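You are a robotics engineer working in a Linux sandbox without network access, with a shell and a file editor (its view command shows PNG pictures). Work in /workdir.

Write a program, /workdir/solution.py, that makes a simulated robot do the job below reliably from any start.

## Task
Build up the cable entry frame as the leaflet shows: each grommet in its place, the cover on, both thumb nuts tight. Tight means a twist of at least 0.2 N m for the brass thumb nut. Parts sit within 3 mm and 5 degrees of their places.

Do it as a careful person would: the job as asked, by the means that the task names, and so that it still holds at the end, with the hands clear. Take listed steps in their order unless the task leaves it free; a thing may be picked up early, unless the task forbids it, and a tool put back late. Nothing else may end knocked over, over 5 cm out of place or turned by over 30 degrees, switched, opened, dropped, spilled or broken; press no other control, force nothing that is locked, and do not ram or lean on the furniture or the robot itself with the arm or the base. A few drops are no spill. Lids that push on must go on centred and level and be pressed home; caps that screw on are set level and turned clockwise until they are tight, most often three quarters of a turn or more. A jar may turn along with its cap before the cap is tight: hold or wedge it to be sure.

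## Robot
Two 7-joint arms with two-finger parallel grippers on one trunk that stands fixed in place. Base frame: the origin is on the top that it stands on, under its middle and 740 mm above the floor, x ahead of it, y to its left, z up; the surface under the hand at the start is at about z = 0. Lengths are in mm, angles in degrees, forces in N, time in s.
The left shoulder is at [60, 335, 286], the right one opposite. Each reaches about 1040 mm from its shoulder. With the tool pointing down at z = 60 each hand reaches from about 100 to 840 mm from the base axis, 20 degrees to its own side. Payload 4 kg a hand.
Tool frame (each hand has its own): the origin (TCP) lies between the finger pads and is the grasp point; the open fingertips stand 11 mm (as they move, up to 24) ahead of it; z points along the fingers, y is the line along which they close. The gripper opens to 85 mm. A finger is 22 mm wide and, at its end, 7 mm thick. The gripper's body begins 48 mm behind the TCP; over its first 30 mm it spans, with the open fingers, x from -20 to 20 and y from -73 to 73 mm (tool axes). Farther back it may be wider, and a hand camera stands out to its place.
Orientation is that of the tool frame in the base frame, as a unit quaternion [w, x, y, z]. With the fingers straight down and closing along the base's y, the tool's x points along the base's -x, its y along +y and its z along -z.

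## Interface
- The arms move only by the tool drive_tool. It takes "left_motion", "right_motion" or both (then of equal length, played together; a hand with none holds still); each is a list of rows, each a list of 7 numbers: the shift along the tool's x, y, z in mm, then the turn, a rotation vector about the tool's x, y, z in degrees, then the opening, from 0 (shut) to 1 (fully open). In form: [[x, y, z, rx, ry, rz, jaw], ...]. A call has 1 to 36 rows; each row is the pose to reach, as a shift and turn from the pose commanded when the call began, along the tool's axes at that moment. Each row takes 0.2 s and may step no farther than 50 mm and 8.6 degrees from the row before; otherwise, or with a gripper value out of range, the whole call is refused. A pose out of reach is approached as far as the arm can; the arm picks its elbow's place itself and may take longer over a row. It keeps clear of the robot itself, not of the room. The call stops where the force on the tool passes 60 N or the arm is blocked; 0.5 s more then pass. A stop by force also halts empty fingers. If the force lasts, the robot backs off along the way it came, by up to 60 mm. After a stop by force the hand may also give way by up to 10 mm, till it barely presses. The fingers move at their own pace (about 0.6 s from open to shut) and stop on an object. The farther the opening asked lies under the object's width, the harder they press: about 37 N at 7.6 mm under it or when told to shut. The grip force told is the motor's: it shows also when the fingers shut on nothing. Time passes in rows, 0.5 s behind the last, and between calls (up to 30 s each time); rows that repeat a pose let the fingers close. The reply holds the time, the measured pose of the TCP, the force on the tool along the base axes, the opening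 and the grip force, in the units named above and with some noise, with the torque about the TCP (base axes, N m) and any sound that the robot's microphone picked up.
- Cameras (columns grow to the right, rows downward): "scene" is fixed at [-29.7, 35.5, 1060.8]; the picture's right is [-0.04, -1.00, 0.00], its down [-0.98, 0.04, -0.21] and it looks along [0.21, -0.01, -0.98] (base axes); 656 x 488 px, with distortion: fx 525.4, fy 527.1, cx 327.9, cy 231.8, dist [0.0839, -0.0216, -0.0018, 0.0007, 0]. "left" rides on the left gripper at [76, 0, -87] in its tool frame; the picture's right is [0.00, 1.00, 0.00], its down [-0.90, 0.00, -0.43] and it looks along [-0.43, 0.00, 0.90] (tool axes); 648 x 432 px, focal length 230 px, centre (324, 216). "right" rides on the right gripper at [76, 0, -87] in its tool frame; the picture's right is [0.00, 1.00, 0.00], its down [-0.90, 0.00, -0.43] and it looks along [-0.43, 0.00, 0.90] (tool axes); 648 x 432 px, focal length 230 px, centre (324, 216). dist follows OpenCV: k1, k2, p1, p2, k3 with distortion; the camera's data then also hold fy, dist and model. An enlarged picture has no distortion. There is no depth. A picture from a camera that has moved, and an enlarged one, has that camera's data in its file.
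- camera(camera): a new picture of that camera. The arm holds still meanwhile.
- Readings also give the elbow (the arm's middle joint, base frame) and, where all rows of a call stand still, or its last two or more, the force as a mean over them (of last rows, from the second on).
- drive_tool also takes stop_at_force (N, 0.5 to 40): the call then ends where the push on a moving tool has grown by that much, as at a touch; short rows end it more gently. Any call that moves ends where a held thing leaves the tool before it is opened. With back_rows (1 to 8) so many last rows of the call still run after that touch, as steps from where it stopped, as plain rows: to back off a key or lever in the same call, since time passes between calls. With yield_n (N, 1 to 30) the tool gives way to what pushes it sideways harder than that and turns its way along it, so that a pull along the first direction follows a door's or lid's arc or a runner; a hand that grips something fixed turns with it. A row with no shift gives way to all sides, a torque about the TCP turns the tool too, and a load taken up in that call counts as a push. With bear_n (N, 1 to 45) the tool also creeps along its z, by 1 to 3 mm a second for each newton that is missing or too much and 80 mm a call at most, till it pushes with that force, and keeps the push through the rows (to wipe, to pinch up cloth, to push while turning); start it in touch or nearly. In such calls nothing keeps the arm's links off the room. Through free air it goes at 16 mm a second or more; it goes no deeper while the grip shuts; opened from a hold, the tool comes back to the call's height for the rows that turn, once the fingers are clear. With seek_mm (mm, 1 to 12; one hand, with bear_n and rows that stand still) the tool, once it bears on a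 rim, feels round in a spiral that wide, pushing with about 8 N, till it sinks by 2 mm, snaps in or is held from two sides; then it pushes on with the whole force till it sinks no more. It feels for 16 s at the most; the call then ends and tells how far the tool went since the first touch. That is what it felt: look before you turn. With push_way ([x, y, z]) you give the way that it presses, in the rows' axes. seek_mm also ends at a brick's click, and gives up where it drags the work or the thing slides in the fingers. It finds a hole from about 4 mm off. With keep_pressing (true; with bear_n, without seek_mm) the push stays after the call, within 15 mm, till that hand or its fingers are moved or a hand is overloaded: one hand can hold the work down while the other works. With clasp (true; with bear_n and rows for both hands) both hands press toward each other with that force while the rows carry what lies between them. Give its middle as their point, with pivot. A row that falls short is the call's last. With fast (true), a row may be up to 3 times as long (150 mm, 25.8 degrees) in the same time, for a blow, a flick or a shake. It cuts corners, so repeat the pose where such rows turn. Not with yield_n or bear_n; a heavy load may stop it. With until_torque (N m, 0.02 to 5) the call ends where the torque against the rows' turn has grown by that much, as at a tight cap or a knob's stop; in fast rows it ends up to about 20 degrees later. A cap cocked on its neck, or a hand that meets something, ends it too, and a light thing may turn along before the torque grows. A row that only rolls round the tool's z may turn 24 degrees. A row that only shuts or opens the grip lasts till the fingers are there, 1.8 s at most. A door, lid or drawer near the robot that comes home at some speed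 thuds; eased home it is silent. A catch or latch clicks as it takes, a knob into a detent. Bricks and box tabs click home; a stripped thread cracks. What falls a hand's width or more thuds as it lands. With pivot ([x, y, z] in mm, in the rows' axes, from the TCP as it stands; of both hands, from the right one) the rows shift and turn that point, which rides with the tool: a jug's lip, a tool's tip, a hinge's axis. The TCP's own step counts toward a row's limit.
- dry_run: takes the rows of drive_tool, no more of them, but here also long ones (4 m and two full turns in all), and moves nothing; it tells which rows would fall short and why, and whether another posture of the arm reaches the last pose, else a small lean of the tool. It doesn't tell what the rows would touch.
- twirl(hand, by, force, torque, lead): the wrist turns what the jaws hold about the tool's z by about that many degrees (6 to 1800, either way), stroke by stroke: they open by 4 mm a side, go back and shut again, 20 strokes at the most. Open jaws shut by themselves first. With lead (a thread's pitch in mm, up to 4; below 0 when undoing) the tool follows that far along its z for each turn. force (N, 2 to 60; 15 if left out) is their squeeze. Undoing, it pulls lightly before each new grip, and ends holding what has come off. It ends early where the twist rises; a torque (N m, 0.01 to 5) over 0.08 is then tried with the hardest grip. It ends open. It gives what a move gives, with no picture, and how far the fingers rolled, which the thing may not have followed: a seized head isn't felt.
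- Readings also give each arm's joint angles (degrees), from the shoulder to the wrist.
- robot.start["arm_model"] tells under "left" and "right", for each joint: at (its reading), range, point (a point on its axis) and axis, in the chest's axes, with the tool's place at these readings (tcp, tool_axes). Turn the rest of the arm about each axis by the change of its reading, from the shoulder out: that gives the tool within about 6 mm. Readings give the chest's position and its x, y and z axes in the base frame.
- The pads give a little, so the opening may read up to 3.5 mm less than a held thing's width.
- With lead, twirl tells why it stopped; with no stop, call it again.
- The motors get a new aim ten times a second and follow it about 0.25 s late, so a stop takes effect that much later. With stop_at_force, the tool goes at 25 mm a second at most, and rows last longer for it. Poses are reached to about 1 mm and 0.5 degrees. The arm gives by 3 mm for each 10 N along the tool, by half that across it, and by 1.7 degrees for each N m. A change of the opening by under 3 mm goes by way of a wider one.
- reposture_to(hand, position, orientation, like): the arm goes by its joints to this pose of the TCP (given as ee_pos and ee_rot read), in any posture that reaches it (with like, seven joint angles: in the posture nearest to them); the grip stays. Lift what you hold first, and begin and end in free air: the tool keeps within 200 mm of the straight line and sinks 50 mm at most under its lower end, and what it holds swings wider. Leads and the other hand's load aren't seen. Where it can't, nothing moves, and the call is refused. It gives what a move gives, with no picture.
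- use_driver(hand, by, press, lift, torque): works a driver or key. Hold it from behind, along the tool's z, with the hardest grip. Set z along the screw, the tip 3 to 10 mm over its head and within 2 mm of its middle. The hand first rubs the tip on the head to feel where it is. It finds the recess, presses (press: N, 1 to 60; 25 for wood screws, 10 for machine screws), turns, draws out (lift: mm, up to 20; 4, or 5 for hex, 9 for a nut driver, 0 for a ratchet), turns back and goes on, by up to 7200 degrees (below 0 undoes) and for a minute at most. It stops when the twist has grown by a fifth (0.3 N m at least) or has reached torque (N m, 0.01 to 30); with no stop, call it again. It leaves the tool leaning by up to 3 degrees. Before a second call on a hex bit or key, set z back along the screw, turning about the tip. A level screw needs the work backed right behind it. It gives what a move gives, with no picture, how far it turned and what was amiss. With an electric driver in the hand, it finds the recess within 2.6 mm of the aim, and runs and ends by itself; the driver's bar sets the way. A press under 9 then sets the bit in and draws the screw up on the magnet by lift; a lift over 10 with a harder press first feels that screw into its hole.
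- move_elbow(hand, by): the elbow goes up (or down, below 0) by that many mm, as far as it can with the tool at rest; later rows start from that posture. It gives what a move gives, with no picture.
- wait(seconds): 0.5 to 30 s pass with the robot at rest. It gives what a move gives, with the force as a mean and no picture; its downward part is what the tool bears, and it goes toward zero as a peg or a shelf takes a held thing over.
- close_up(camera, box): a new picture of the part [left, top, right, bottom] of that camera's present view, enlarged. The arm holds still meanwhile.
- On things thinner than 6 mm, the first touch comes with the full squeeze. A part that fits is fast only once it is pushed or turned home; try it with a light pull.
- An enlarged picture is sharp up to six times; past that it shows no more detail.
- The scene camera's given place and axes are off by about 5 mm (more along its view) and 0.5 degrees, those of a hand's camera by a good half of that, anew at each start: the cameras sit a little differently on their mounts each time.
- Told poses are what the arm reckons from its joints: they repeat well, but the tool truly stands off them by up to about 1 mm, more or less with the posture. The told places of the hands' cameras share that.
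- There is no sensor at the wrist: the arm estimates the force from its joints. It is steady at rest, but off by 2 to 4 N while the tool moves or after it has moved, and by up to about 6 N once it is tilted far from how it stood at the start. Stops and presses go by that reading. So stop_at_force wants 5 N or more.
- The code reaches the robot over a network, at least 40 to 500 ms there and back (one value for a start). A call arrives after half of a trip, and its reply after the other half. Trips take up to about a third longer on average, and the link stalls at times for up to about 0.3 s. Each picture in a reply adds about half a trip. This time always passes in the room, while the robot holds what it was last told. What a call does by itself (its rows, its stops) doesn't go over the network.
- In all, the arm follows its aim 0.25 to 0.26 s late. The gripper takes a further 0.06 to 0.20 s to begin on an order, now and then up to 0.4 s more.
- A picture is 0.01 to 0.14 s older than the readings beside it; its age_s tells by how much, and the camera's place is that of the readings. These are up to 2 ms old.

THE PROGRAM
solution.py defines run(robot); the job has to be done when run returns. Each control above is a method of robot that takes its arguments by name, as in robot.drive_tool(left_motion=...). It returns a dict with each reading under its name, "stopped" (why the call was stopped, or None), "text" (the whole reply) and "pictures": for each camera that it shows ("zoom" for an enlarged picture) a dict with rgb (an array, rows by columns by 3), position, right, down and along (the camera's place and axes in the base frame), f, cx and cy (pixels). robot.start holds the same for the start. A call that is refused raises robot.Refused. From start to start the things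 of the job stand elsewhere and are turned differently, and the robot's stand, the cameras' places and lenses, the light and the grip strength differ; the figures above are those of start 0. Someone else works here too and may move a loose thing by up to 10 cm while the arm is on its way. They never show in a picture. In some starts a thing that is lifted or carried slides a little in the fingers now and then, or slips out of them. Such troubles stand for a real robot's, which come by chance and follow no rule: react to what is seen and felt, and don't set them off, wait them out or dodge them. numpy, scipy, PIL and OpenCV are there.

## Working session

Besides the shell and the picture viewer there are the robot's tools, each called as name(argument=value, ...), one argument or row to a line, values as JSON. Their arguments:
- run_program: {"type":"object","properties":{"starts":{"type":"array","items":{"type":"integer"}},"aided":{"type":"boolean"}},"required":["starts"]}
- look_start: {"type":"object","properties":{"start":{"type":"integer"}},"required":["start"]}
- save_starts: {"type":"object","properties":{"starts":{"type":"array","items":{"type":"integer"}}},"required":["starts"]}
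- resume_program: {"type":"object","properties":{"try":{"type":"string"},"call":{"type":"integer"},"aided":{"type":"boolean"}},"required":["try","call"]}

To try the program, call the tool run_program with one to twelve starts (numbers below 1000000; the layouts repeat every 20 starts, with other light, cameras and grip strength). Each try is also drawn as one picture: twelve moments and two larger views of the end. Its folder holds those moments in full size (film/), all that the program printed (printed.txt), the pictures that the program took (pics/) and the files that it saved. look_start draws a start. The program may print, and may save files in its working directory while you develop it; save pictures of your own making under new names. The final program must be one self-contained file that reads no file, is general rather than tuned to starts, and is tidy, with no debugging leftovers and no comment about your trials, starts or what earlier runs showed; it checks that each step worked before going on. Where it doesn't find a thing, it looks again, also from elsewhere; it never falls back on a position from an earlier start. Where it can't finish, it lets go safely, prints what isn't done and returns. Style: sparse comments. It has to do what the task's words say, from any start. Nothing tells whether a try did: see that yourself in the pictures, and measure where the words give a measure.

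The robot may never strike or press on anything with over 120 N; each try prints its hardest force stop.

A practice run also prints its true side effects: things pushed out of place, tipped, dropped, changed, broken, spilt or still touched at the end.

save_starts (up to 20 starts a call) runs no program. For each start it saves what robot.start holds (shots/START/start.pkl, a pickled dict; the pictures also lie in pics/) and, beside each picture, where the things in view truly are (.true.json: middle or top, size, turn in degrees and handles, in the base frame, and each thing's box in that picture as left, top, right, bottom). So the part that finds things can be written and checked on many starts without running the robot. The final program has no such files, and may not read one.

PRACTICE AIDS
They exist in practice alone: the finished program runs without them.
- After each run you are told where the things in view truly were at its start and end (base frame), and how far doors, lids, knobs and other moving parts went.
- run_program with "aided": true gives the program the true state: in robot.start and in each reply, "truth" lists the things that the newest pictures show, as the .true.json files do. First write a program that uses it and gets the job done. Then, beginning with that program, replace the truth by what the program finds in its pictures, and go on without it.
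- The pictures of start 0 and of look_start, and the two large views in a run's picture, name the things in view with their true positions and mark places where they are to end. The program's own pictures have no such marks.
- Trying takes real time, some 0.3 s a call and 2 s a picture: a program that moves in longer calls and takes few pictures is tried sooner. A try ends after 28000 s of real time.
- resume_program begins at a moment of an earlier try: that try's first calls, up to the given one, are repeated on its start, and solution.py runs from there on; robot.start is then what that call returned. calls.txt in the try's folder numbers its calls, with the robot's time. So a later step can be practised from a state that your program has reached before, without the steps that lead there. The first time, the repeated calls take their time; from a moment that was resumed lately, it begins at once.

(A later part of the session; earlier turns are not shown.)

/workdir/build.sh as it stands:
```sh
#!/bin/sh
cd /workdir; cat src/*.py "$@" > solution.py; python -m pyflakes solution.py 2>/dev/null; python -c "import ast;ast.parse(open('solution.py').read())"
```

View /workdir/tmp/a.png

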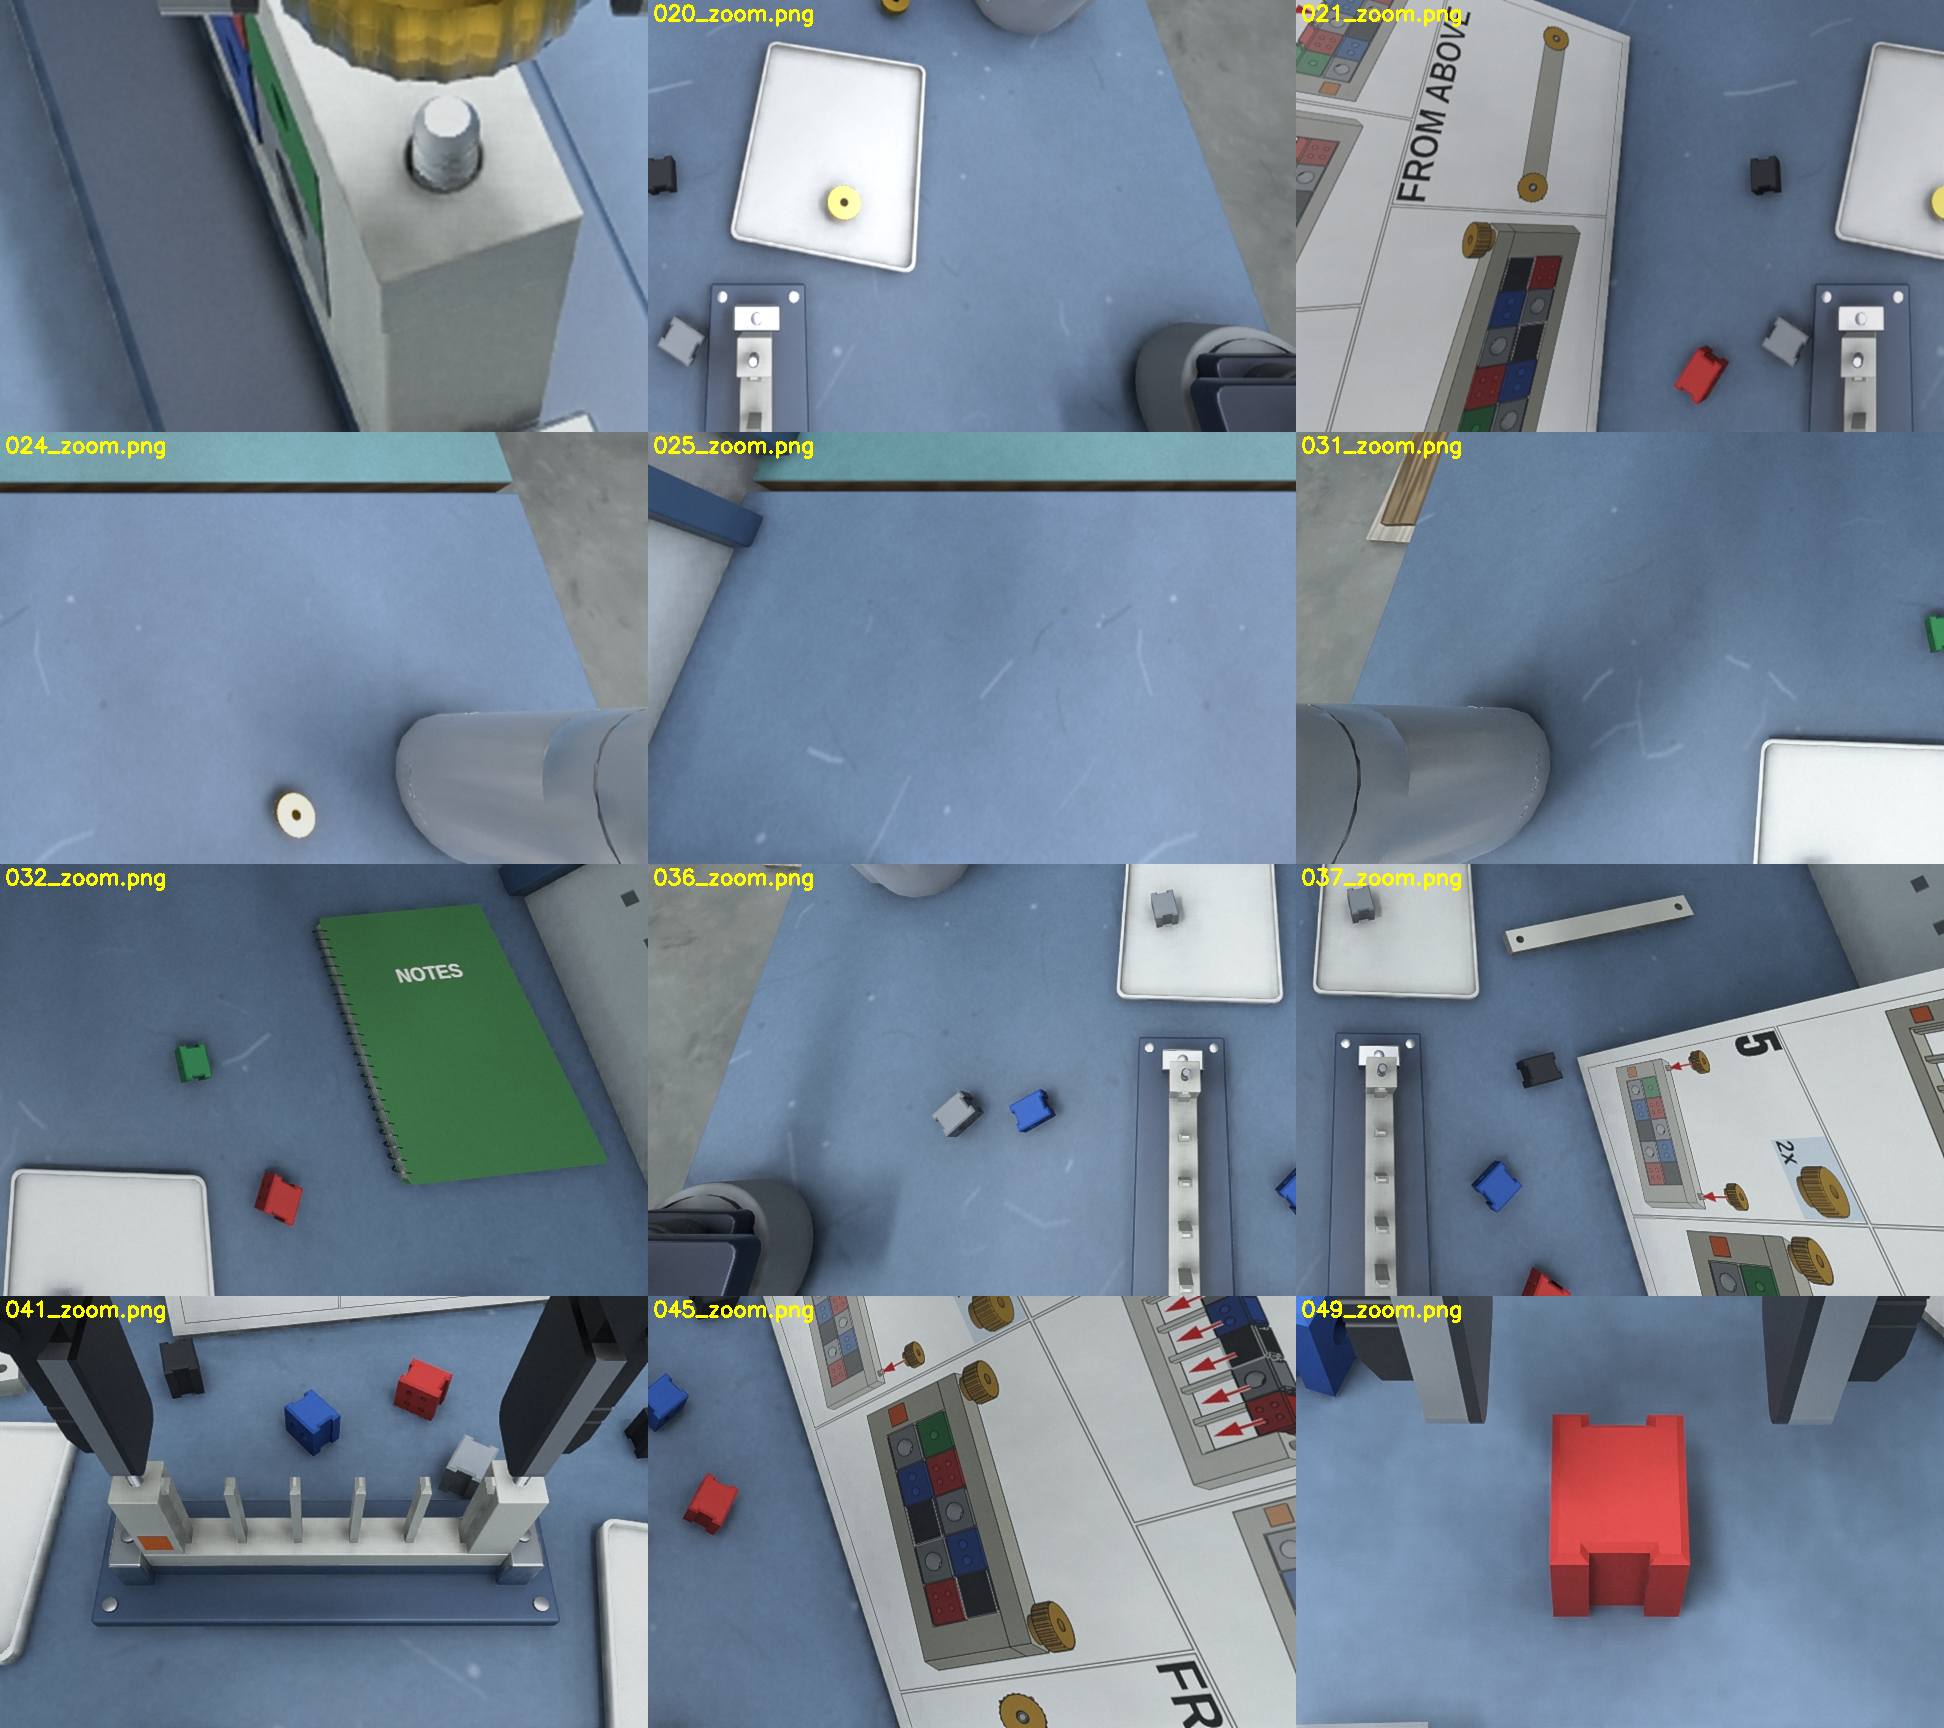

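run_program(
  starts=[132,133,134,135,136,137,138,139,140,141,142,143],
)

```text
start 132: the program ran to its end; ended at 925 s after 464 calls; force stops 0; side effects: none; picture: runs/028_start132/film.png
truly, at the start (base frame, mm): grey grommet middle [351.0, 32.0, 12.0], turned 162.0 degrees; blue grommet middle [143.0, -140.0, 12.0], turned -53.0 degrees; black grommet middle [381.0, 361.0, 12.0], turned 59.0 degrees; grey grommet middle [49.0, 246.0, 12.0], turned -156.0 degrees; red grommet middle [465.0, -273.0, 12.0], turned 148.0 degrees; green grommet middle [380.0, 141.0, 12.0], turned -59.0 degrees; red grommet middle [423.0, 85.0, 12.0], turned -133.0 degrees; grey grommet middle [172.0, -65.0, 12.0], turned -95.0 degrees; blue grommet middle [363.0, 97.0, 12.0], turned -89.0 degrees; black grommet middle [374.0, -328.0, 12.0], turned 163.0 degrees; frame cover middle [315.0, 436.0, 7.0], turned -8.0 degrees; brass thumb nut middle [168.0, 8.0, 8.0], turned -153.0 degrees; brass thumb nut middle [306.0, 81.0, 9.0], turned -43.0 degrees; leaflet middle [561.0, -23.0, 133.0], turned -92.0 degrees; white parts tray middle [260.0, -195.0, 6.0], turned -90.0 degrees; white parts tray middle [260.0, 275.0, 6.0], turned -90.0 degrees
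truly, at the end (base frame, mm): grey grommet middle [260.0, 92.0, 44.0], turned 90.0 degrees; blue grommet middle [260.0, 14.0, 67.0], turned -90.0 degrees; black grommet middle [260.0, -12.0, 67.0], turned 90.0 degrees; grey grommet middle [260.0, 40.0, 67.0], turned 90.0 degrees; red grommet middle [260.0, 66.0, 67.0], turned -90.0 degrees; green grommet middle [260.0, 92.0, 67.0], turned -90.0 degrees; red grommet middle [260.0, -12.0, 44.0], turned -90.0 degrees; grey grommet middle [260.0, 14.0, 44.0], turned -90.0 degrees; blue grommet middle [260.0, 66.0, 44.0], turned -90.0 degrees; black grommet middle [260.0, 40.0, 44.0], turned -90.0 degrees; frame cover middle [260.0, 39.0, 85.0], turned -90.0 degrees; brass thumb nut middle [260.0, 115.0, 99.0], turned -24.0 degrees; brass thumb nut middle [260.0, -35.0, 99.0], turned -17.0 degrees; white parts tray middle [260.0, 275.0, 6.0], turned -90.0 degrees; notebook middle [555.0, 460.0, 7.0], turned 6.0 degrees
The leaflet shows, from the mark on: bottom row grey blue black grey red - top row green red grey blue black
Looking again: the grey grommet is not where it was seen
Done: all grommets are in place, the cover is on and both nuts are tight.

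start 133: the program ran to its end; ended at 888 s after 473 calls; force stops 0; side effects: none; picture: runs/028_start133/film.png
truly, at the start (base frame, mm): grey grommet middle [370.0, -117.0, 16.0], turned -1.0 degrees; blue grommet middle [202.0, 103.0, 12.0], turned 63.0 degrees; black grommet middle [385.0, 261.0, 12.0], turned -110.0 degrees; grey grommet middle [249.0, 300.0, 16.0], turned -161.0 degrees; red grommet middle [200.0, 36.0, 12.0], turned -132.0 degrees; green grommet middle [140.0, 99.0, 12.0], turned -150.0 degrees; red grommet middle [466.0, 303.0, 12.0], turned -122.0 degrees; grey grommet middle [398.0, 147.0, 12.0], turned 66.0 degrees; blue grommet middle [253.0, 153.0, 12.0], turned -40.0 degrees; black grommet middle [161.0, -163.0, 12.0], turned 104.0 degrees; frame cover middle [427.0, 451.0, 7.0], turned 117.0 degrees; brass thumb nut middle [369.0, 71.0, 8.0], turned -99.0 degrees; brass thumb nut middle [440.0, -5.0, 8.0], turned 147.0 degrees; leaflet middle [585.0, 8.0, 133.0], turned -89.0 degrees; white parts tray middle [324.0, -159.0, 6.0], turned -85.0 degrees; white parts tray middle [215.0, 349.0, 6.0], turned -92.0 degrees
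truly, at the end (base frame, mm): grey grommet middle [310.0, 64.0, 44.0], turned -90.0 degrees; blue grommet middle [310.0, 116.0, 44.0], turned 90.0 degrees; black grommet middle [310.0, 90.0, 44.0], turned 90.0 degrees; grey grommet middle [310.0, 90.0, 67.0], turned 90.0 degrees; red grommet middle [311.0, 38.0, 44.0], turned -90.0 degrees; green grommet middle [310.0, 142.0, 67.0], turned -90.0 degrees; red grommet middle [310.0, 116.0, 67.0], turned 90.0 degrees; grey grommet middle [310.0, 142.0, 44.0], turned 90.0 degrees; blue grommet middle [310.0, 64.0, 67.0], turned -90.0 degrees; black grommet middle [310.0, 38.0, 67.0], turned 90.0 degrees; frame cover middle [310.0, 91.0, 85.0], turned 90.0 degrees; brass thumb nut middle [310.0, 165.0, 99.0], turned -28.0 degrees; brass thumb nut middle [310.0, 15.0, 99.0], turned 133.0 degrees; white parts tray middle [215.0, 349.0, 6.0], turned -92.0 degrees; notebook middle [605.0, 510.0, 7.0], turned 6.0 degrees; clear cover middle [340.0, -840.0, 23.0], turned -90.0 degrees
The leaflet shows, from the mark on: bottom row grey blue black grey red - top row green red grey blue black
Looking again: the left hand stopped: stopped in row 12 (left hand): the held thing left the tool; the commanded pose is now the measured one
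Done: all grommets are in place, the cover is on and both nuts are tight.

start 134: the program ran to its end; ended at 904 s after 451 calls; force stops 0; side effects: none; picture: runs/028_start134/film.png
truly, at the start (base frame, mm): grey grommet middle [316.0, -367.0, 16.0], turned 66.0 degrees; blue grommet middle [371.0, 234.0, 12.0], turned -84.0 degrees; black grommet middle [154.0, -138.0, 12.0], turned -41.0 degrees; grey grommet middle [152.0, -78.0, 12.0], turned 169.0 degrees; red grommet middle [111.0, -250.0, 12.0], turned 115.0 degrees; green grommet middle [277.0, 300.0, 12.0], turned 121.0 degrees; red grommet middle [354.0, -189.0, 12.0], turned -7.0 degrees; grey grommet middle [150.0, 128.0, 12.0], turned 59.0 degrees; blue grommet middle [205.0, -98.0, 12.0], turned -118.0 degrees; black grommet middle [297.0, -424.0, 16.0], turned 103.0 degrees; frame cover middle [378.0, 83.0, 7.0], turned 82.0 degrees; brass thumb nut middle [189.0, -303.0, 10.0], turned 152.0 degrees; brass thumb nut middle [401.0, -446.0, 8.0], turned -162.0 degrees; leaflet middle [555.0, -179.0, 133.0], turned -88.0 degrees; white parts tray middle [264.0, -355.0, 6.0], turned -97.0 degrees
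truly, at the end (base frame, mm): grey grommet middle [260.0, -136.0, 44.0], turned 90.0 degrees; blue grommet middle [260.0, -84.0, 44.0], turned -90.0 degrees; black grommet middle [260.0, -110.0, 44.0], turned -90.0 degrees; grey grommet middle [260.0, -58.0, 44.0], turned 90.0 degrees; red grommet middle [260.0, -84.0, 67.0], turned -90.0 degrees; green grommet middle [260.0, -58.0, 67.0], turned 90.0 degrees; red grommet middle [260.0, -162.0, 44.0], turned -90.0 degrees; grey grommet middle [260.0, -110.0, 67.0], turned 90.0 degrees; blue grommet middle [260.0, -136.0, 67.0], turned -90.0 degrees; black grommet middle [260.0, -162.0, 67.0], turned 90.0 degrees; frame cover middle [260.0, -110.0, 85.0], turned 90.0 degrees; brass thumb nut middle [260.0, -185.0, 99.0], turned 150.0 degrees; brass thumb nut middle [260.0, -35.0, 99.0], turned 68.0 degrees; white parts tray middle [264.0, -355.0, 6.0], turned -97.0 degrees
The leaflet shows, from the mark on: bottom row grey blue black grey red - top row green red grey blue black
Done: all grommets are in place, the cover is on and both nuts are tight.

start 135: the program ran to its end; ended at 938 s after 480 calls; force stops 0; side effects: none; picture: runs/028_start135/film.png
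truly, at the start (base frame, mm): grey grommet middle [222.0, -363.0, 12.0], turned 59.0 degrees; blue grommet middle [194.0, 417.0, 12.0], turned -64.0 degrees; black grommet middle [395.0, 149.0, 12.0], turned -46.0 degrees; grey grommet middle [319.0, 213.0, 16.0], turned -91.0 degrees; red grommet middle [366.0, -173.0, 16.0], turned 90.0 degrees; green grommet middle [78.0, 203.0, 12.0], turned -127.0 degrees; red grommet middle [213.0, 79.0, 12.0], turned -175.0 degrees; grey grommet middle [206.0, 171.0, 12.0], turned -173.0 degrees; blue grommet middle [179.0, -33.0, 12.0], turned 136.0 degrees; black grommet middle [174.0, -90.0, 12.0], turned -127.0 degrees; frame cover middle [420.0, 278.0, 7.0], turned -83.0 degrees; brass thumb nut middle [419.0, 63.0, 8.0], turned 126.0 degrees; brass thumb nut middle [417.0, -9.0, 8.0], turned 141.0 degrees; leaflet middle [591.0, -84.0, 133.0], turned -86.0 degrees; white parts tray middle [310.0, 275.0, 6.0], turned -90.0 degrees; white parts tray middle [310.0, -195.0, 6.0], turned -90.0 degrees
truly, at the end (base frame, mm): grey grommet middle [310.0, 40.0, 67.0], turned 90.0 degrees; blue grommet middle [310.0, 14.0, 67.0], turned -90.0 degrees; black grommet middle [310.0, -12.0, 67.0], turned -90.0 degrees; grey grommet middle [310.0, 14.0, 44.0], turned -90.0 degrees; red grommet middle [310.0, 66.0, 67.0], turned 90.0 degrees; green grommet middle [310.0, 92.0, 67.0], turned 90.0 degrees; red grommet middle [310.0, -12.0, 44.0], turned 90.0 degrees; grey grommet middle [311.0, 92.0, 44.0], turned -90.0 degrees; blue grommet middle [310.0, 66.0, 44.0], turned 90.0 degrees; black grommet middle [310.0, 40.0, 44.0], turned -90.0 degrees; frame cover middle [310.0, 40.0, 85.0], turned -90.0 degrees; brass thumb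 nut middle [310.0, 115.0, 99.0], turned -92.0 degrees; brass thumb nut middle [310.0, -35.0, 99.0], turned 132.0 degrees; white parts tray middle [310.0, 275.0, 6.0], turned -90.0 degrees; notebook middle [605.0, 460.0, 7.0], turned 6.0 degrees
The leaflet shows, from the mark on: bottom row grey blue black grey red - top row green red grey blue black
Looking again: the grey grommet is not seen in its seat
Done: all grommets are in place, the cover is on and both nuts are tight.

start 136: the program ran to its end; ended at 875 s after 476 calls; force stops 0; side effects: none; picture: runs/028_start136/film.png
truly, at the start (base frame, mm): grey grommet middle [379.0, -20.0, 12.0], turned -114.0 degrees; blue grommet middle [246.0, 281.0, 16.0], turned 147.0 degrees; black grommet middle [273.0, 6.0, 12.0], turned 88.0 degrees; grey grommet middle [225.0, 375.0, 12.0], turned 94.0 degrees; red grommet middle [203.0, -395.0, 12.0], turned 0.0 degrees; green grommet middle [330.0, 276.0, 12.0], turned -81.0 degrees; red grommet middle [97.0, 112.0, 12.0], turned -5.0 degrees; grey grommet middle [191.0, 285.0, 16.0], turned 67.0 degrees; blue grommet middle [329.0, -36.0, 12.0], turned 176.0 degrees; black grommet middle [115.0, 31.0, 12.0], turned 155.0 degrees; frame cover middle [378.0, 150.0, 7.0], turned -89.0 degrees; brass thumb nut middle [360.0, -209.0, 8.0], turned 23.0 degrees; brass thumb nut middle [325.0, -83.0, 8.0], turned -24.0 degrees; leaflet middle [517.0, -47.0, 133.0], turned -93.0 degrees; white parts tray middle [210.0, 225.0, 6.0], turned -90.0 degrees; notebook middle [505.0, 410.0, 7.0], turned 6.0 degrees
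truly, at the end (base frame, mm): grey grommet middle [210.0, 42.0, 44.0], turned -90.0 degrees; blue grommet middle [210.0, -36.0, 67.0], turned 90.0 degrees; black grommet middle [210.0, -10.0, 44.0], turned 90.0 degrees; grey grommet middle [210.0, -36.0, 44.0], turned 90.0 degrees; red grommet middle [210.0, 16.0, 67.0], turned 90.0 degrees; green grommet middle [210.0, 42.0, 67.0], turned -90.0 degrees; red grommet middle [210.0, -62.0, 44.0], turned 90.0 degrees; grey grommet middle [210.0, -10.0, 67.0], turned 90.0 degrees; blue grommet middle [210.0, 16.0, 44.0], turned 90.0 degrees; black grommet middle [210.0, -62.0, 67.0], turned 90.0 degrees; frame cover middle [210.0, -9.0, 85.0], turned -90.0 degrees; brass thumb nut middle [210.0, -85.0, 99.0], turned 79.0 degrees; brass thumb nut middle [210.0, 65.0, 99.0], turned 67.0 degrees; notebook middle [505.0, 410.0, 7.0], turned 6.0 degrees; white parts tray middle [210.0, -245.0, 6.0], turned -90.0 degrees; white parts tray middle [210.0, 225.0, 6.0], turned -90.0 degrees
The leaflet shows, from the mark on: bottom row grey blue black grey red - top row green red grey blue black
Looking again: the green grommet does not go into its seat
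Done: all grommets are in place, the cover is on and both nuts are tight.

start 137: the program ran to its end; ended at 896 s after 476 calls; force stops 0; side effects: none; picture: runs/028_start137/film.png
truly, at the start (base frame, mm): grey grommet middle [394.0, -43.0, 12.0], turned 135.0 degrees; blue grommet middle [193.0, -112.0, 12.0], turned 85.0 degrees; black grommet middle [358.0, 201.0, 16.0], turned 14.0 degrees; grey grommet middle [415.0, 44.0, 12.0], turned 57.0 degrees; red grommet middle [357.0, -512.0, 12.0], turned -143.0 degrees; green grommet middle [83.0, 103.0, 12.0], turned -142.0 degrees; red grommet middle [379.0, -162.0, 12.0], turned -121.0 degrees; grey grommet middle [174.0, 122.0, 12.0], turned -78.0 degrees; blue grommet middle [377.0, -238.0, 12.0], turned 94.0 degrees; black grommet middle [71.0, -166.0, 12.0], turned -146.0 degrees; frame cover middle [562.0, 84.0, 7.0], turned -178.0 degrees; brass thumb nut middle [261.0, -288.0, 12.0], turned 35.0 degrees; brass thumb nut middle [185.0, -450.0, 8.0], turned 35.0 degrees; white parts tray middle [310.0, -345.0, 6.0], turned -90.0 degrees; leaflet middle [566.0, -248.0, 133.0], turned -98.0 degrees
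truly, at the end (base frame, mm): grey grommet middle [310.0, -136.0, 44.0], turned 90.0 degrees; blue grommet middle [310.0, -136.0, 67.0], turned 90.0 degrees; black grommet middle [310.0, -162.0, 67.0], turned 90.0 degrees; grey grommet middle [310.0, -58.0, 44.0], turned 90.0 degrees; red grommet middle [310.0, -84.0, 67.0], turned -90.0 degrees; green grommet middle [310.0, -58.0, 67.0], turned -90.0 degrees; red grommet middle [310.0, -162.0, 44.0], turned -90.0 degrees; grey grommet middle [310.0, -110.0, 67.0], turned -90.0 degrees; blue grommet middle [310.0, -84.0, 44.0], turned 90.0 degrees; black grommet middle [310.0, -110.0, 44.0], turned -90.0 degrees; frame cover middle [310.0, -110.0, 85.0], turned 90.0 degrees; brass thumb nut middle [310.0, -185.0, 99.0], turned 59.0 degrees; brass thumb nut middle [310.0, -35.0, 99.0], turned -48.0 degrees; white parts tray middle [310.0, -345.0, 6.0], turned -90.0 degrees; leaflet middle [566.0, -248.0, 133.0], turned -98.0 degrees
The leaflet shows, from the mark on: bottom row grey blue black grey red - top row green red grey blue black
Looking again: the blue grommet is not where it was seen
Looking again: the left hand stopped: stopped in row 9 (left hand): the held thing left the tool; the commanded pose is now the measured one
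Done: all grommets are in place, the cover is on and both nuts are tight.

start 138: the program ran to its end; ended at 949 s after 438 calls; force stops 0; side effects: none; picture: runs/028_start138/film.png
truly, at the start (base frame, mm): grey grommet middle [218.0, -129.0, 12.0], turned 6.0 degrees; blue grommet middle [387.0, -76.0, 12.0], turned -46.0 degrees; black grommet middle [383.0, -140.0, 12.0], turned 62.0 degrees; grey grommet middle [88.0, 82.0, 12.0], turned -171.0 degrees; red grommet middle [304.0, -420.0, 12.0], turned 46.0 degrees; green grommet middle [212.0, 263.0, 12.0], turned -20.0 degrees; red grommet middle [577.0, 107.0, 12.0], turned 67.0 degrees; grey grommet middle [303.0, 246.0, 16.0], turned -4.0 degrees; blue grommet middle [158.0, -185.0, 12.0], turned 105.0 degrees; black grommet middle [261.0, -332.0, 12.0], turned 90.0 degrees; frame cover middle [493.0, 181.0, 7.0], turned -17.0 degrees; brass thumb nut middle [226.0, -41.0, 8.0], turned 143.0 degrees; brass thumb nut middle [341.0, -291.0, 12.0], turned -45.0 degrees; leaflet middle [549.0, -165.0, 133.0], turned -87.0 degrees; white parts tray middle [338.0, -280.0, 6.0], turned -82.0 degrees; white parts tray middle [297.0, 194.0, 6.0], turned -91.0 degrees
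truly, at the end (base frame, mm): grey grommet middle [310.0, -8.0, 44.0], turned 90.0 degrees; blue grommet middle [310.0, -34.0, 44.0], turned -90.0 degrees; black grommet middle [310.0, -60.0, 44.0], turned 90.0 degrees; grey grommet middle [310.0, -60.0, 67.0], turned -90.0 degrees; red grommet middle [310.0, -34.0, 67.0], turned 90.0 degrees; green grommet middle [310.0, -8.0, 67.0], turned -90.0 degrees; red grommet middle [310.0, -112.0, 44.0], turned -90.0 degrees; grey grommet middle [310.0, -86.0, 44.0], turned 90.0 degrees; blue grommet middle [310.0, -86.0, 67.0], turned 90.0 degrees; black grommet middle [310.0, -112.0, 67.0], turned 90.0 degrees; frame cover middle [310.0, -61.0, 85.0], turned -90.0 degrees; brass thumb nut middle [310.0, 15.0, 99.0], turned -96.0 degrees; brass thumb nut middle [310.0, -135.0, 99.0], turned 9.0 degrees; white parts tray middle [338.0, -280.0, 6.0], turned -82.0 degrees
The leaflet shows, from the mark on: bottom row grey blue black grey red - top row green red grey blue black
Done: all grommets are in place, the cover is on and both nuts are tight.

start 139: the program ran to its end; ended at 911 s after 501 calls; force stops 0; side effects: none; picture: runs/028_start139/film.png
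truly, at the start (base frame, mm): grey grommet middle [166.0, -358.0, 12.0], turned -95.0 degrees; blue grommet middle [429.0, 232.0, 12.0], turned 25.0 degrees; black grommet middle [259.0, 219.0, 16.0], turned -15.0 degrees; grey grommet middle [442.0, 177.0, 12.0], turned -155.0 degrees; red grommet middle [233.0, 16.0, 12.0], turned -56.0 degrees; green grommet middle [85.0, 200.0, 12.0], turned 179.0 degrees; red grommet middle [207.0, -133.0, 12.0], turned -153.0 degrees; grey grommet middle [406.0, 97.0, 12.0], turned -37.0 degrees; blue grommet middle [411.0, -224.0, 12.0], turned 16.0 degrees; black grommet middle [294.0, -435.0, 12.0], turned -135.0 degrees; frame cover middle [413.0, -72.0, 7.0], turned 79.0 degrees; brass thumb nut middle [140.0, -248.0, 8.0], turned 1.0 degrees; brass thumb nut middle [287.0, -406.0, 8.0], turned -91.0 degrees; leaflet middle [568.0, -134.0, 133.0], turned -94.0 degrees; white parts tray middle [310.0, -294.0, 6.0], turned -90.0 degrees; white parts tray middle [310.0, 175.0, 6.0], turned -90.0 degrees
truly, at the end (base frame, mm): grey grommet middle [309.0, -60.0, 67.0], turned -90.0 degrees; blue grommet middle [310.0, -86.0, 67.0], turned -90.0 degrees; black grommet middle [310.0, -60.0, 44.0], turned -90.0 degrees; grey grommet middle [310.0, -86.0, 44.0], turned 90.0 degrees; red grommet middle [310.0, -34.0, 67.0], turned -90.0 degrees; green grommet middle [310.0, -8.0, 67.0], turned 90.0 degrees; red grommet middle [310.0, -112.0, 44.0], turned -90.0 degrees; grey grommet middle [310.0, -8.0, 44.0], turned -90.0 degrees; blue grommet middle [310.0, -34.0, 44.0], turned 90.0 degrees; black grommet middle [310.0, -112.0, 67.0], turned -90.0 degrees; frame cover middle [310.0, -60.0, 85.0], turned 90.0 degrees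; brass thumb nut middle [310.0, 15.0, 99.0], turned 45.0 degrees; brass thumb nut middle [310.0, -135.0, 99.0], turned -36.0 degrees; white parts tray middle [310.0, -294.0, 6.0], turned -90.0 degrees
The leaflet shows, from the mark on: bottom row grey blue black grey red - top row green red grey blue black
Looking again: the left hand stopped: stopped in row 13 (left hand): the held thing left the tool; the commanded pose is now the measured one
Done: all grommets are in place, the cover is on and both nuts are tight.

start 140: the program ran to its end; ended at 903 s after 446 calls; force stops 0; side effects: none; picture: runs/028_start140/film.png
truly, at the start (base frame, mm): grey grommet middle [416.0, -6.0, 12.0], turned -115.0 degrees; blue grommet middle [438.0, 371.0, 12.0], turned -111.0 degrees; black grommet middle [400.0, 114.0, 12.0], turned -34.0 degrees; grey grommet middle [159.0, 37.0, 12.0], turned 43.0 degrees; red grommet middle [230.0, 71.0, 12.0], turned 86.0 degrees; green grommet middle [205.0, 213.0, 12.0], turned -19.0 degrees; red grommet middle [167.0, 98.0, 12.0], turned 165.0 degrees; grey grommet middle [386.0, 454.0, 12.0], turned 87.0 degrees; blue grommet middle [218.0, 124.0, 12.0], turned 89.0 degrees; black grommet middle [141.0, -108.0, 12.0], turned 157.0 degrees; frame cover middle [570.0, 321.0, 7.0], turned 163.0 degrees; brass thumb nut middle [403.0, 47.0, 8.0], turned 91.0 degrees; brass thumb nut middle [261.0, -142.0, 12.0], turned -108.0 degrees; leaflet middle [556.0, 36.0, 133.0], turned -89.0 degrees; white parts tray middle [318.0, -189.0, 6.0], turned -90.0 degrees; white parts tray middle [310.0, 325.0, 6.0], turned -90.0 degrees
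truly, at the end (base frame, mm): grey grommet middle [310.0, 142.0, 44.0], turned -90.0 degrees; blue grommet middle [310.0, 64.0, 67.0], turned 90.0 degrees; black grommet middle [310.0, 90.0, 44.0], turned -90.0 degrees; grey grommet middle [310.0, 64.0, 44.0], turned 90.0 degrees; red grommet middle [310.0, 38.0, 44.0], turned 90.0 degrees; green grommet middle [310.0, 142.0, 67.0], turned -90.0 degrees; red grommet middle [310.0, 116.0, 67.0], turned 90.0 degrees; grey grommet middle [310.0, 90.0, 67.0], turned 90.0 degrees; blue grommet middle [310.0, 116.0, 44.0], turned 90.0 degrees; black grommet middle [310.0, 38.0, 67.0], turned 90.0 degrees; frame cover middle [310.0, 90.0, 85.0], turned 90.0 degrees; brass thumb nut middle [310.0, 165.0, 99.0], turned -140.0 degrees; brass thumb nut middle [310.0, 15.0, 99.0], turned 22.0 degrees; white parts tray middle [310.0, 325.0, 6.0], turned -90.0 degrees; notebook middle [605.0, 510.0, 7.0], turned 6.0 degrees; clear cover middle [340.0, -840.0, 23.0], turned -90.0 degrees
The leaflet shows, from the mark on: bottom row grey blue black grey red - top row green red grey blue black
Looking again: the right hand stopped: stopped in row 1 (right hand): the held thing left the tool; the commanded pose is now the measured one
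Done: all grommets are in place, the cover is on and both nuts are tight.

start 141: the program ran to its end; ended at 781 s after 417 calls; force stops 0; side effects: none; picture: runs/028_start141/film.png
truly, at the start (base frame, mm): grey grommet middle [406.0, -194.0, 12.0], turned 138.0 degrees; blue grommet middle [146.0, 15.0, 12.0], turned -73.0 degrees; black grommet middle [158.0, 93.0, 12.0], turned 115.0 degrees; grey grommet middle [197.0, 235.0, 12.0], turned -134.0 degrees; red grommet middle [404.0, -257.0, 12.0], turned 112.0 degrees; green grommet middle [332.0, 129.0, 16.0], turned 129.0 degrees; red grommet middle [212.0, 41.0, 12.0], turned -156.0 degrees; grey grommet middle [463.0, 249.0, 12.0], turned 40.0 degrees; blue grommet middle [218.0, -132.0, 12.0], turned 28.0 degrees; black grommet middle [160.0, -175.0, 12.0], turned -152.0 degrees; frame cover middle [544.0, 65.0, 7.0], turned 139.0 degrees; brass thumb nut middle [388.0, -107.0, 8.0], turned -173.0 degrees; brass thumb nut middle [170.0, -280.0, 8.0], turned -52.0 degrees; leaflet middle [572.0, -276.0, 133.0], turned -86.0 degrees; white parts tray middle [310.0, -345.0, 6.0], turned -90.0 degrees; white parts tray middle [325.0, 144.0, 6.0], turned -92.0 degrees
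truly, at the end (base frame, mm): grey grommet middle [310.0, -58.0, 44.0], turned -90.0 degrees; blue grommet middle [310.0, -136.0, 67.0], turned -90.0 degrees; black grommet middle [310.0, -162.0, 67.0], turned 90.0 degrees; grey grommet middle [310.0, -136.0, 44.0], turned -90.0 degrees; red grommet middle [310.0, -84.0, 67.0], turned 90.0 degrees; green grommet middle [310.0, -58.0, 67.0], turned 90.0 degrees; red grommet middle [310.0, -162.0, 44.0], turned -90.0 degrees; grey grommet middle [309.0, -110.0, 67.0], turned -90.0 degrees; blue grommet middle [310.0, -84.0, 44.0], turned 90.0 degrees; black grommet middle [310.0, -110.0, 44.0], turned -90.0 degrees; frame cover middle [310.0, -111.0, 85.0], turned 90.0 degrees; brass thumb nut middle [310.0, -35.0, 99.0], turned -90.0 degrees; brass thumb nut middle [310.0, -185.0, 99.0], turned -20.0 degrees; white parts tray middle [310.0, -345.0, 6.0], turned -90.0 degrees; leaflet middle [572.0, -276.0, 133.0], turned -86.0 degrees
The leaflet shows, from the mark on: bottom row grey blue black grey red - top row green red grey blue black
Done: all grommets are in place, the cover is on and both nuts are tight.

start 142: the program ran to its end; ended at 1048 s after 676 calls; force stops 0; side effects: none; picture: runs/028_start142/film.png
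truly, at the start (base frame, mm): grey grommet middle [147.0, 50.0, 12.0], turned -45.0 degrees; blue grommet middle [499.0, 257.0, 12.0], turned 90.0 degrees; black grommet middle [529.0, 356.0, 12.0], turned -37.0 degrees; grey grommet middle [437.0, 451.0, 12.0], turned 125.0 degrees; red grommet middle [247.0, -277.0, 12.0], turned -48.0 degrees; green grommet middle [119.0, 227.0, 12.0], turned -170.0 degrees; red grommet middle [190.0, 206.0, 12.0], turned -106.0 degrees; grey grommet middle [427.0, 266.0, 12.0], turned 2.0 degrees; blue grommet middle [230.0, 97.0, 12.0], turned 99.0 degrees; black grommet middle [228.0, -10.0, 12.0], turned -121.0 degrees; frame cover middle [414.0, 130.0, 7.0], turned -99.0 degrees; brass thumb nut middle [158.0, -35.0, 8.0], turned 157.0 degrees; brass thumb nut middle [189.0, -94.0, 8.0], turned 177.0 degrees; leaflet middle [583.0, -14.0, 133.0], turned -87.0 degrees; white parts tray middle [310.0, -145.0, 6.0], turned -90.0 degrees; white parts tray middle [310.0, 325.0, 6.0], turned -90.0 degrees
truly, at the end (base frame, mm): grey grommet middle [310.0, 142.0, 44.0], turned -90.0 degrees; blue grommet middle [310.0, 64.0, 67.0], turned 90.0 degrees; black grommet middle [310.0, 38.0, 67.0], turned -90.0 degrees; grey grommet middle [310.0, 90.0, 67.0], turned 90.0 degrees; red grommet middle [310.0, 116.0, 67.0], turned -90.0 degrees; green grommet middle [310.0, 142.0, 67.0], turned -90.0 degrees; red grommet middle [310.0, 38.0, 44.0], turned -90.0 degrees; grey grommet middle [310.0, 64.0, 44.0], turned -90.0 degrees; blue grommet middle [310.0, 116.0, 44.0], turned 90.0 degrees; black grommet middle [310.0, 90.0, 44.0], turned -90.0 degrees; frame cover middle [310.0, 90.0, 85.0], turned -90.0 degrees; brass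 thumb nut middle [310.0, 165.0, 99.0], turned -137.0 degrees; brass thumb nut middle [310.0, 15.0, 99.0], turned 180.0 degrees; white parts tray middle [310.0, 325.0, 6.0], turned -90.0 degrees; clear cover middle [340.0, -840.0, 23.0], turned -90.0 degrees; notebook middle [605.0, 510.0, 7.0], turned 6.0 degrees
The leaflet shows, from the mark on: bottom row grey blue black grey red - top row green red grey blue black
Looking again: the black grommet is not where it was seen
Looking again: the grey grommet does not go into its seat
Looking again: the grey grommet does not go into its seat
Looking again: the black grommet does not go into its seat
Done: all grommets are in place, the cover is on and both nuts are tight.

start 143: the program ran to its end; ended at 791 s after 383 calls; force stops 0; side effects: none; picture: runs/028_start143/film.png
truly, at the start (base frame, mm): grey grommet middle [208.0, -126.0, 12.0], turned 4.0 degrees; blue grommet middle [173.0, -49.0, 12.0], turned -125.0 degrees; black grommet middle [437.0, -19.0, 12.0], turned 69.0 degrees; grey grommet middle [229.0, 335.0, 16.0], turned -150.0 degrees; red grommet middle [421.0, 103.0, 12.0], turned 15.0 degrees; green grommet middle [248.0, 270.0, 16.0], turned -128.0 degrees; red grommet middle [340.0, 137.0, 12.0], turned -161.0 degrees; grey grommet middle [184.0, 115.0, 12.0], turned 111.0 degrees; blue grommet middle [238.0, -40.0, 12.0], turned -3.0 degrees; black grommet middle [418.0, 36.0, 12.0], turned 95.0 degrees; frame cover middle [430.0, 342.0, 7.0], turned -97.0 degrees; brass thumb nut middle [425.0, -209.0, 8.0], turned -150.0 degrees; brass thumb nut middle [357.0, -415.0, 8.0], turned -81.0 degrees; leaflet middle [572.0, -69.0, 133.0], turned -92.0 degrees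; white parts tray middle [280.0, 273.0, 6.0], turned -89.0 degrees; white parts tray middle [310.0, -245.0, 6.0], turned -90.0 degrees
truly, at the end (base frame, mm): grey grommet middle [310.0, 42.0, 44.0], turned 90.0 degrees; blue grommet middle [310.0, -36.0, 67.0], turned -90.0 degrees; black grommet middle [310.0, -62.0, 67.0], turned 90.0 degrees; grey grommet middle [310.0, -10.0, 67.0], turned -90.0 degrees; red grommet middle [310.0, 16.0, 67.0], turned 90.0 degrees; green grommet middle [310.0, 42.0, 67.0], turned -90.0 degrees; red grommet middle [310.0, -62.0, 44.0], turned 90.0 degrees; grey grommet middle [310.0, -36.0, 44.0], turned 90.0 degrees; blue grommet middle [310.0, 16.0, 44.0], turned -90.0 degrees; black grommet middle [310.0, -10.0, 44.0], turned 90.0 degrees; frame cover middle [311.0, -10.0, 85.0], turned 90.0 degrees; brass thumb nut middle [310.0, 65.0, 99.0], turned -113.0 degrees; brass thumb nut middle [310.0, -85.0, 99.0], turned 157.0 degrees; white parts tray middle [280.0, 273.0, 6.0], turned -89.0 degrees; white parts tray middle [310.0, -245.0, 6.0], turned -90.0 degrees
The leaflet shows, from the mark on: bottom row grey blue black grey red - top row green red grey blue black
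Done: all grommets are in place, the cover is on and both nuts are tight.
```

```bash
cd /workdir && head -5 runs/028_start142/calls.txt | cut -c1-300; wc -l runs/028_start142/calls.txt; awk '{print $0}' runs/028_start142/calls.txt | cut -c1-110 | sed -n '120,200p'
```

```text
1 0.1 s dry_run
2 4.1 s drive_tool
3 5.7 s drive_tool
4 5.7 s close_up
5 7.2 s drive_tool
676 runs/028_start142/calls.txt
120 202.9 s drive_tool
121 203.1 s dry_run
122 206.4 s drive_tool
123 206.5 s close_up
124 208.1 s drive_tool
125 209.3 s drive_tool
126 212.2 s drive_tool
127 213.8 s drive_tool
128 215.2 s drive_tool
129 215.2 s close_up
130 215.6 s dry_run
131 218.6 s drive_tool
132 221.4 s drive_tool
133 221.5 s dry_run
134 226.9 s drive_tool
135 226.9 s close_up
136 227.6 s dry_run
137 228.6 s drive_tool
138 230.8 s drive_tool
139 232.2 s drive_tool
140 233.6 s drive_tool
141 233.7 s dry_run
142 233.8 s dry_run
143 233.9 s dry_run
144 234.0 s dry_run
145 234.1 s dry_run
146 234.2 s dry_run
147 234.3 s dry_run
148 234.4 s dry_run
149 234.5 s dry_run
150 234.6 s dry_run
151 234.7 s close_up
152 235.9 s dry_run
153 236.0 s dry_run
154 236.1 s dry_run
155 236.2 s dry_run
156 236.4 s dry_run
157 237.2 s dry_run
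158 237.3 s dry_run
159 237.4 s dry_run
160 237.5 s dry_run
161 237.6 s dry_run
162 237.9 s dry_run
163 238.0 s dry_run
164 238.1 s dry_run
165 238.2 s dry_run
166 238.4 s dry_run
167 239.2 s dry_run
168 239.3 s dry_run
169 239.4 s dry_run
170 239.5 s dry_run
171 239.7 s dry_run
172 240.2 s dry_run
173 240.3 s dry_run
174 240.4 s dry_run
175 240.5 s dry_run
176 240.6 s dry_run
177 240.8 s dry_run
178 240.9 s dry_run
179 241.0 s dry_run
180 241.1 s dry_run
181 241.2 s dry_run
182 241.7 s dry_run
183 241.8 s dry_run
184 241.9 s dry_run
185 242.0 s dry_run
186 242.1 s dry_run
187 242.6 s dry_run
188 245.1 s drive_tool
189 247.2 s drive_tool
190 248.6 s drive_tool
191 249.8 s drive_tool
192 249.9 s dry_run
193 253.7 s drive_tool
194 253.8 s close_up
195 253.9 s close_up
196 254.1 s dry_run
197 256.6 s drive_tool
198 256.7 s close_up
199 256.9 s close_up
200 257.0 s dry_run
```

```bash
cd /workdir && cp solution.py bak/final_028.py && ./build.sh dev/log.py
```

```text
(no output)
```

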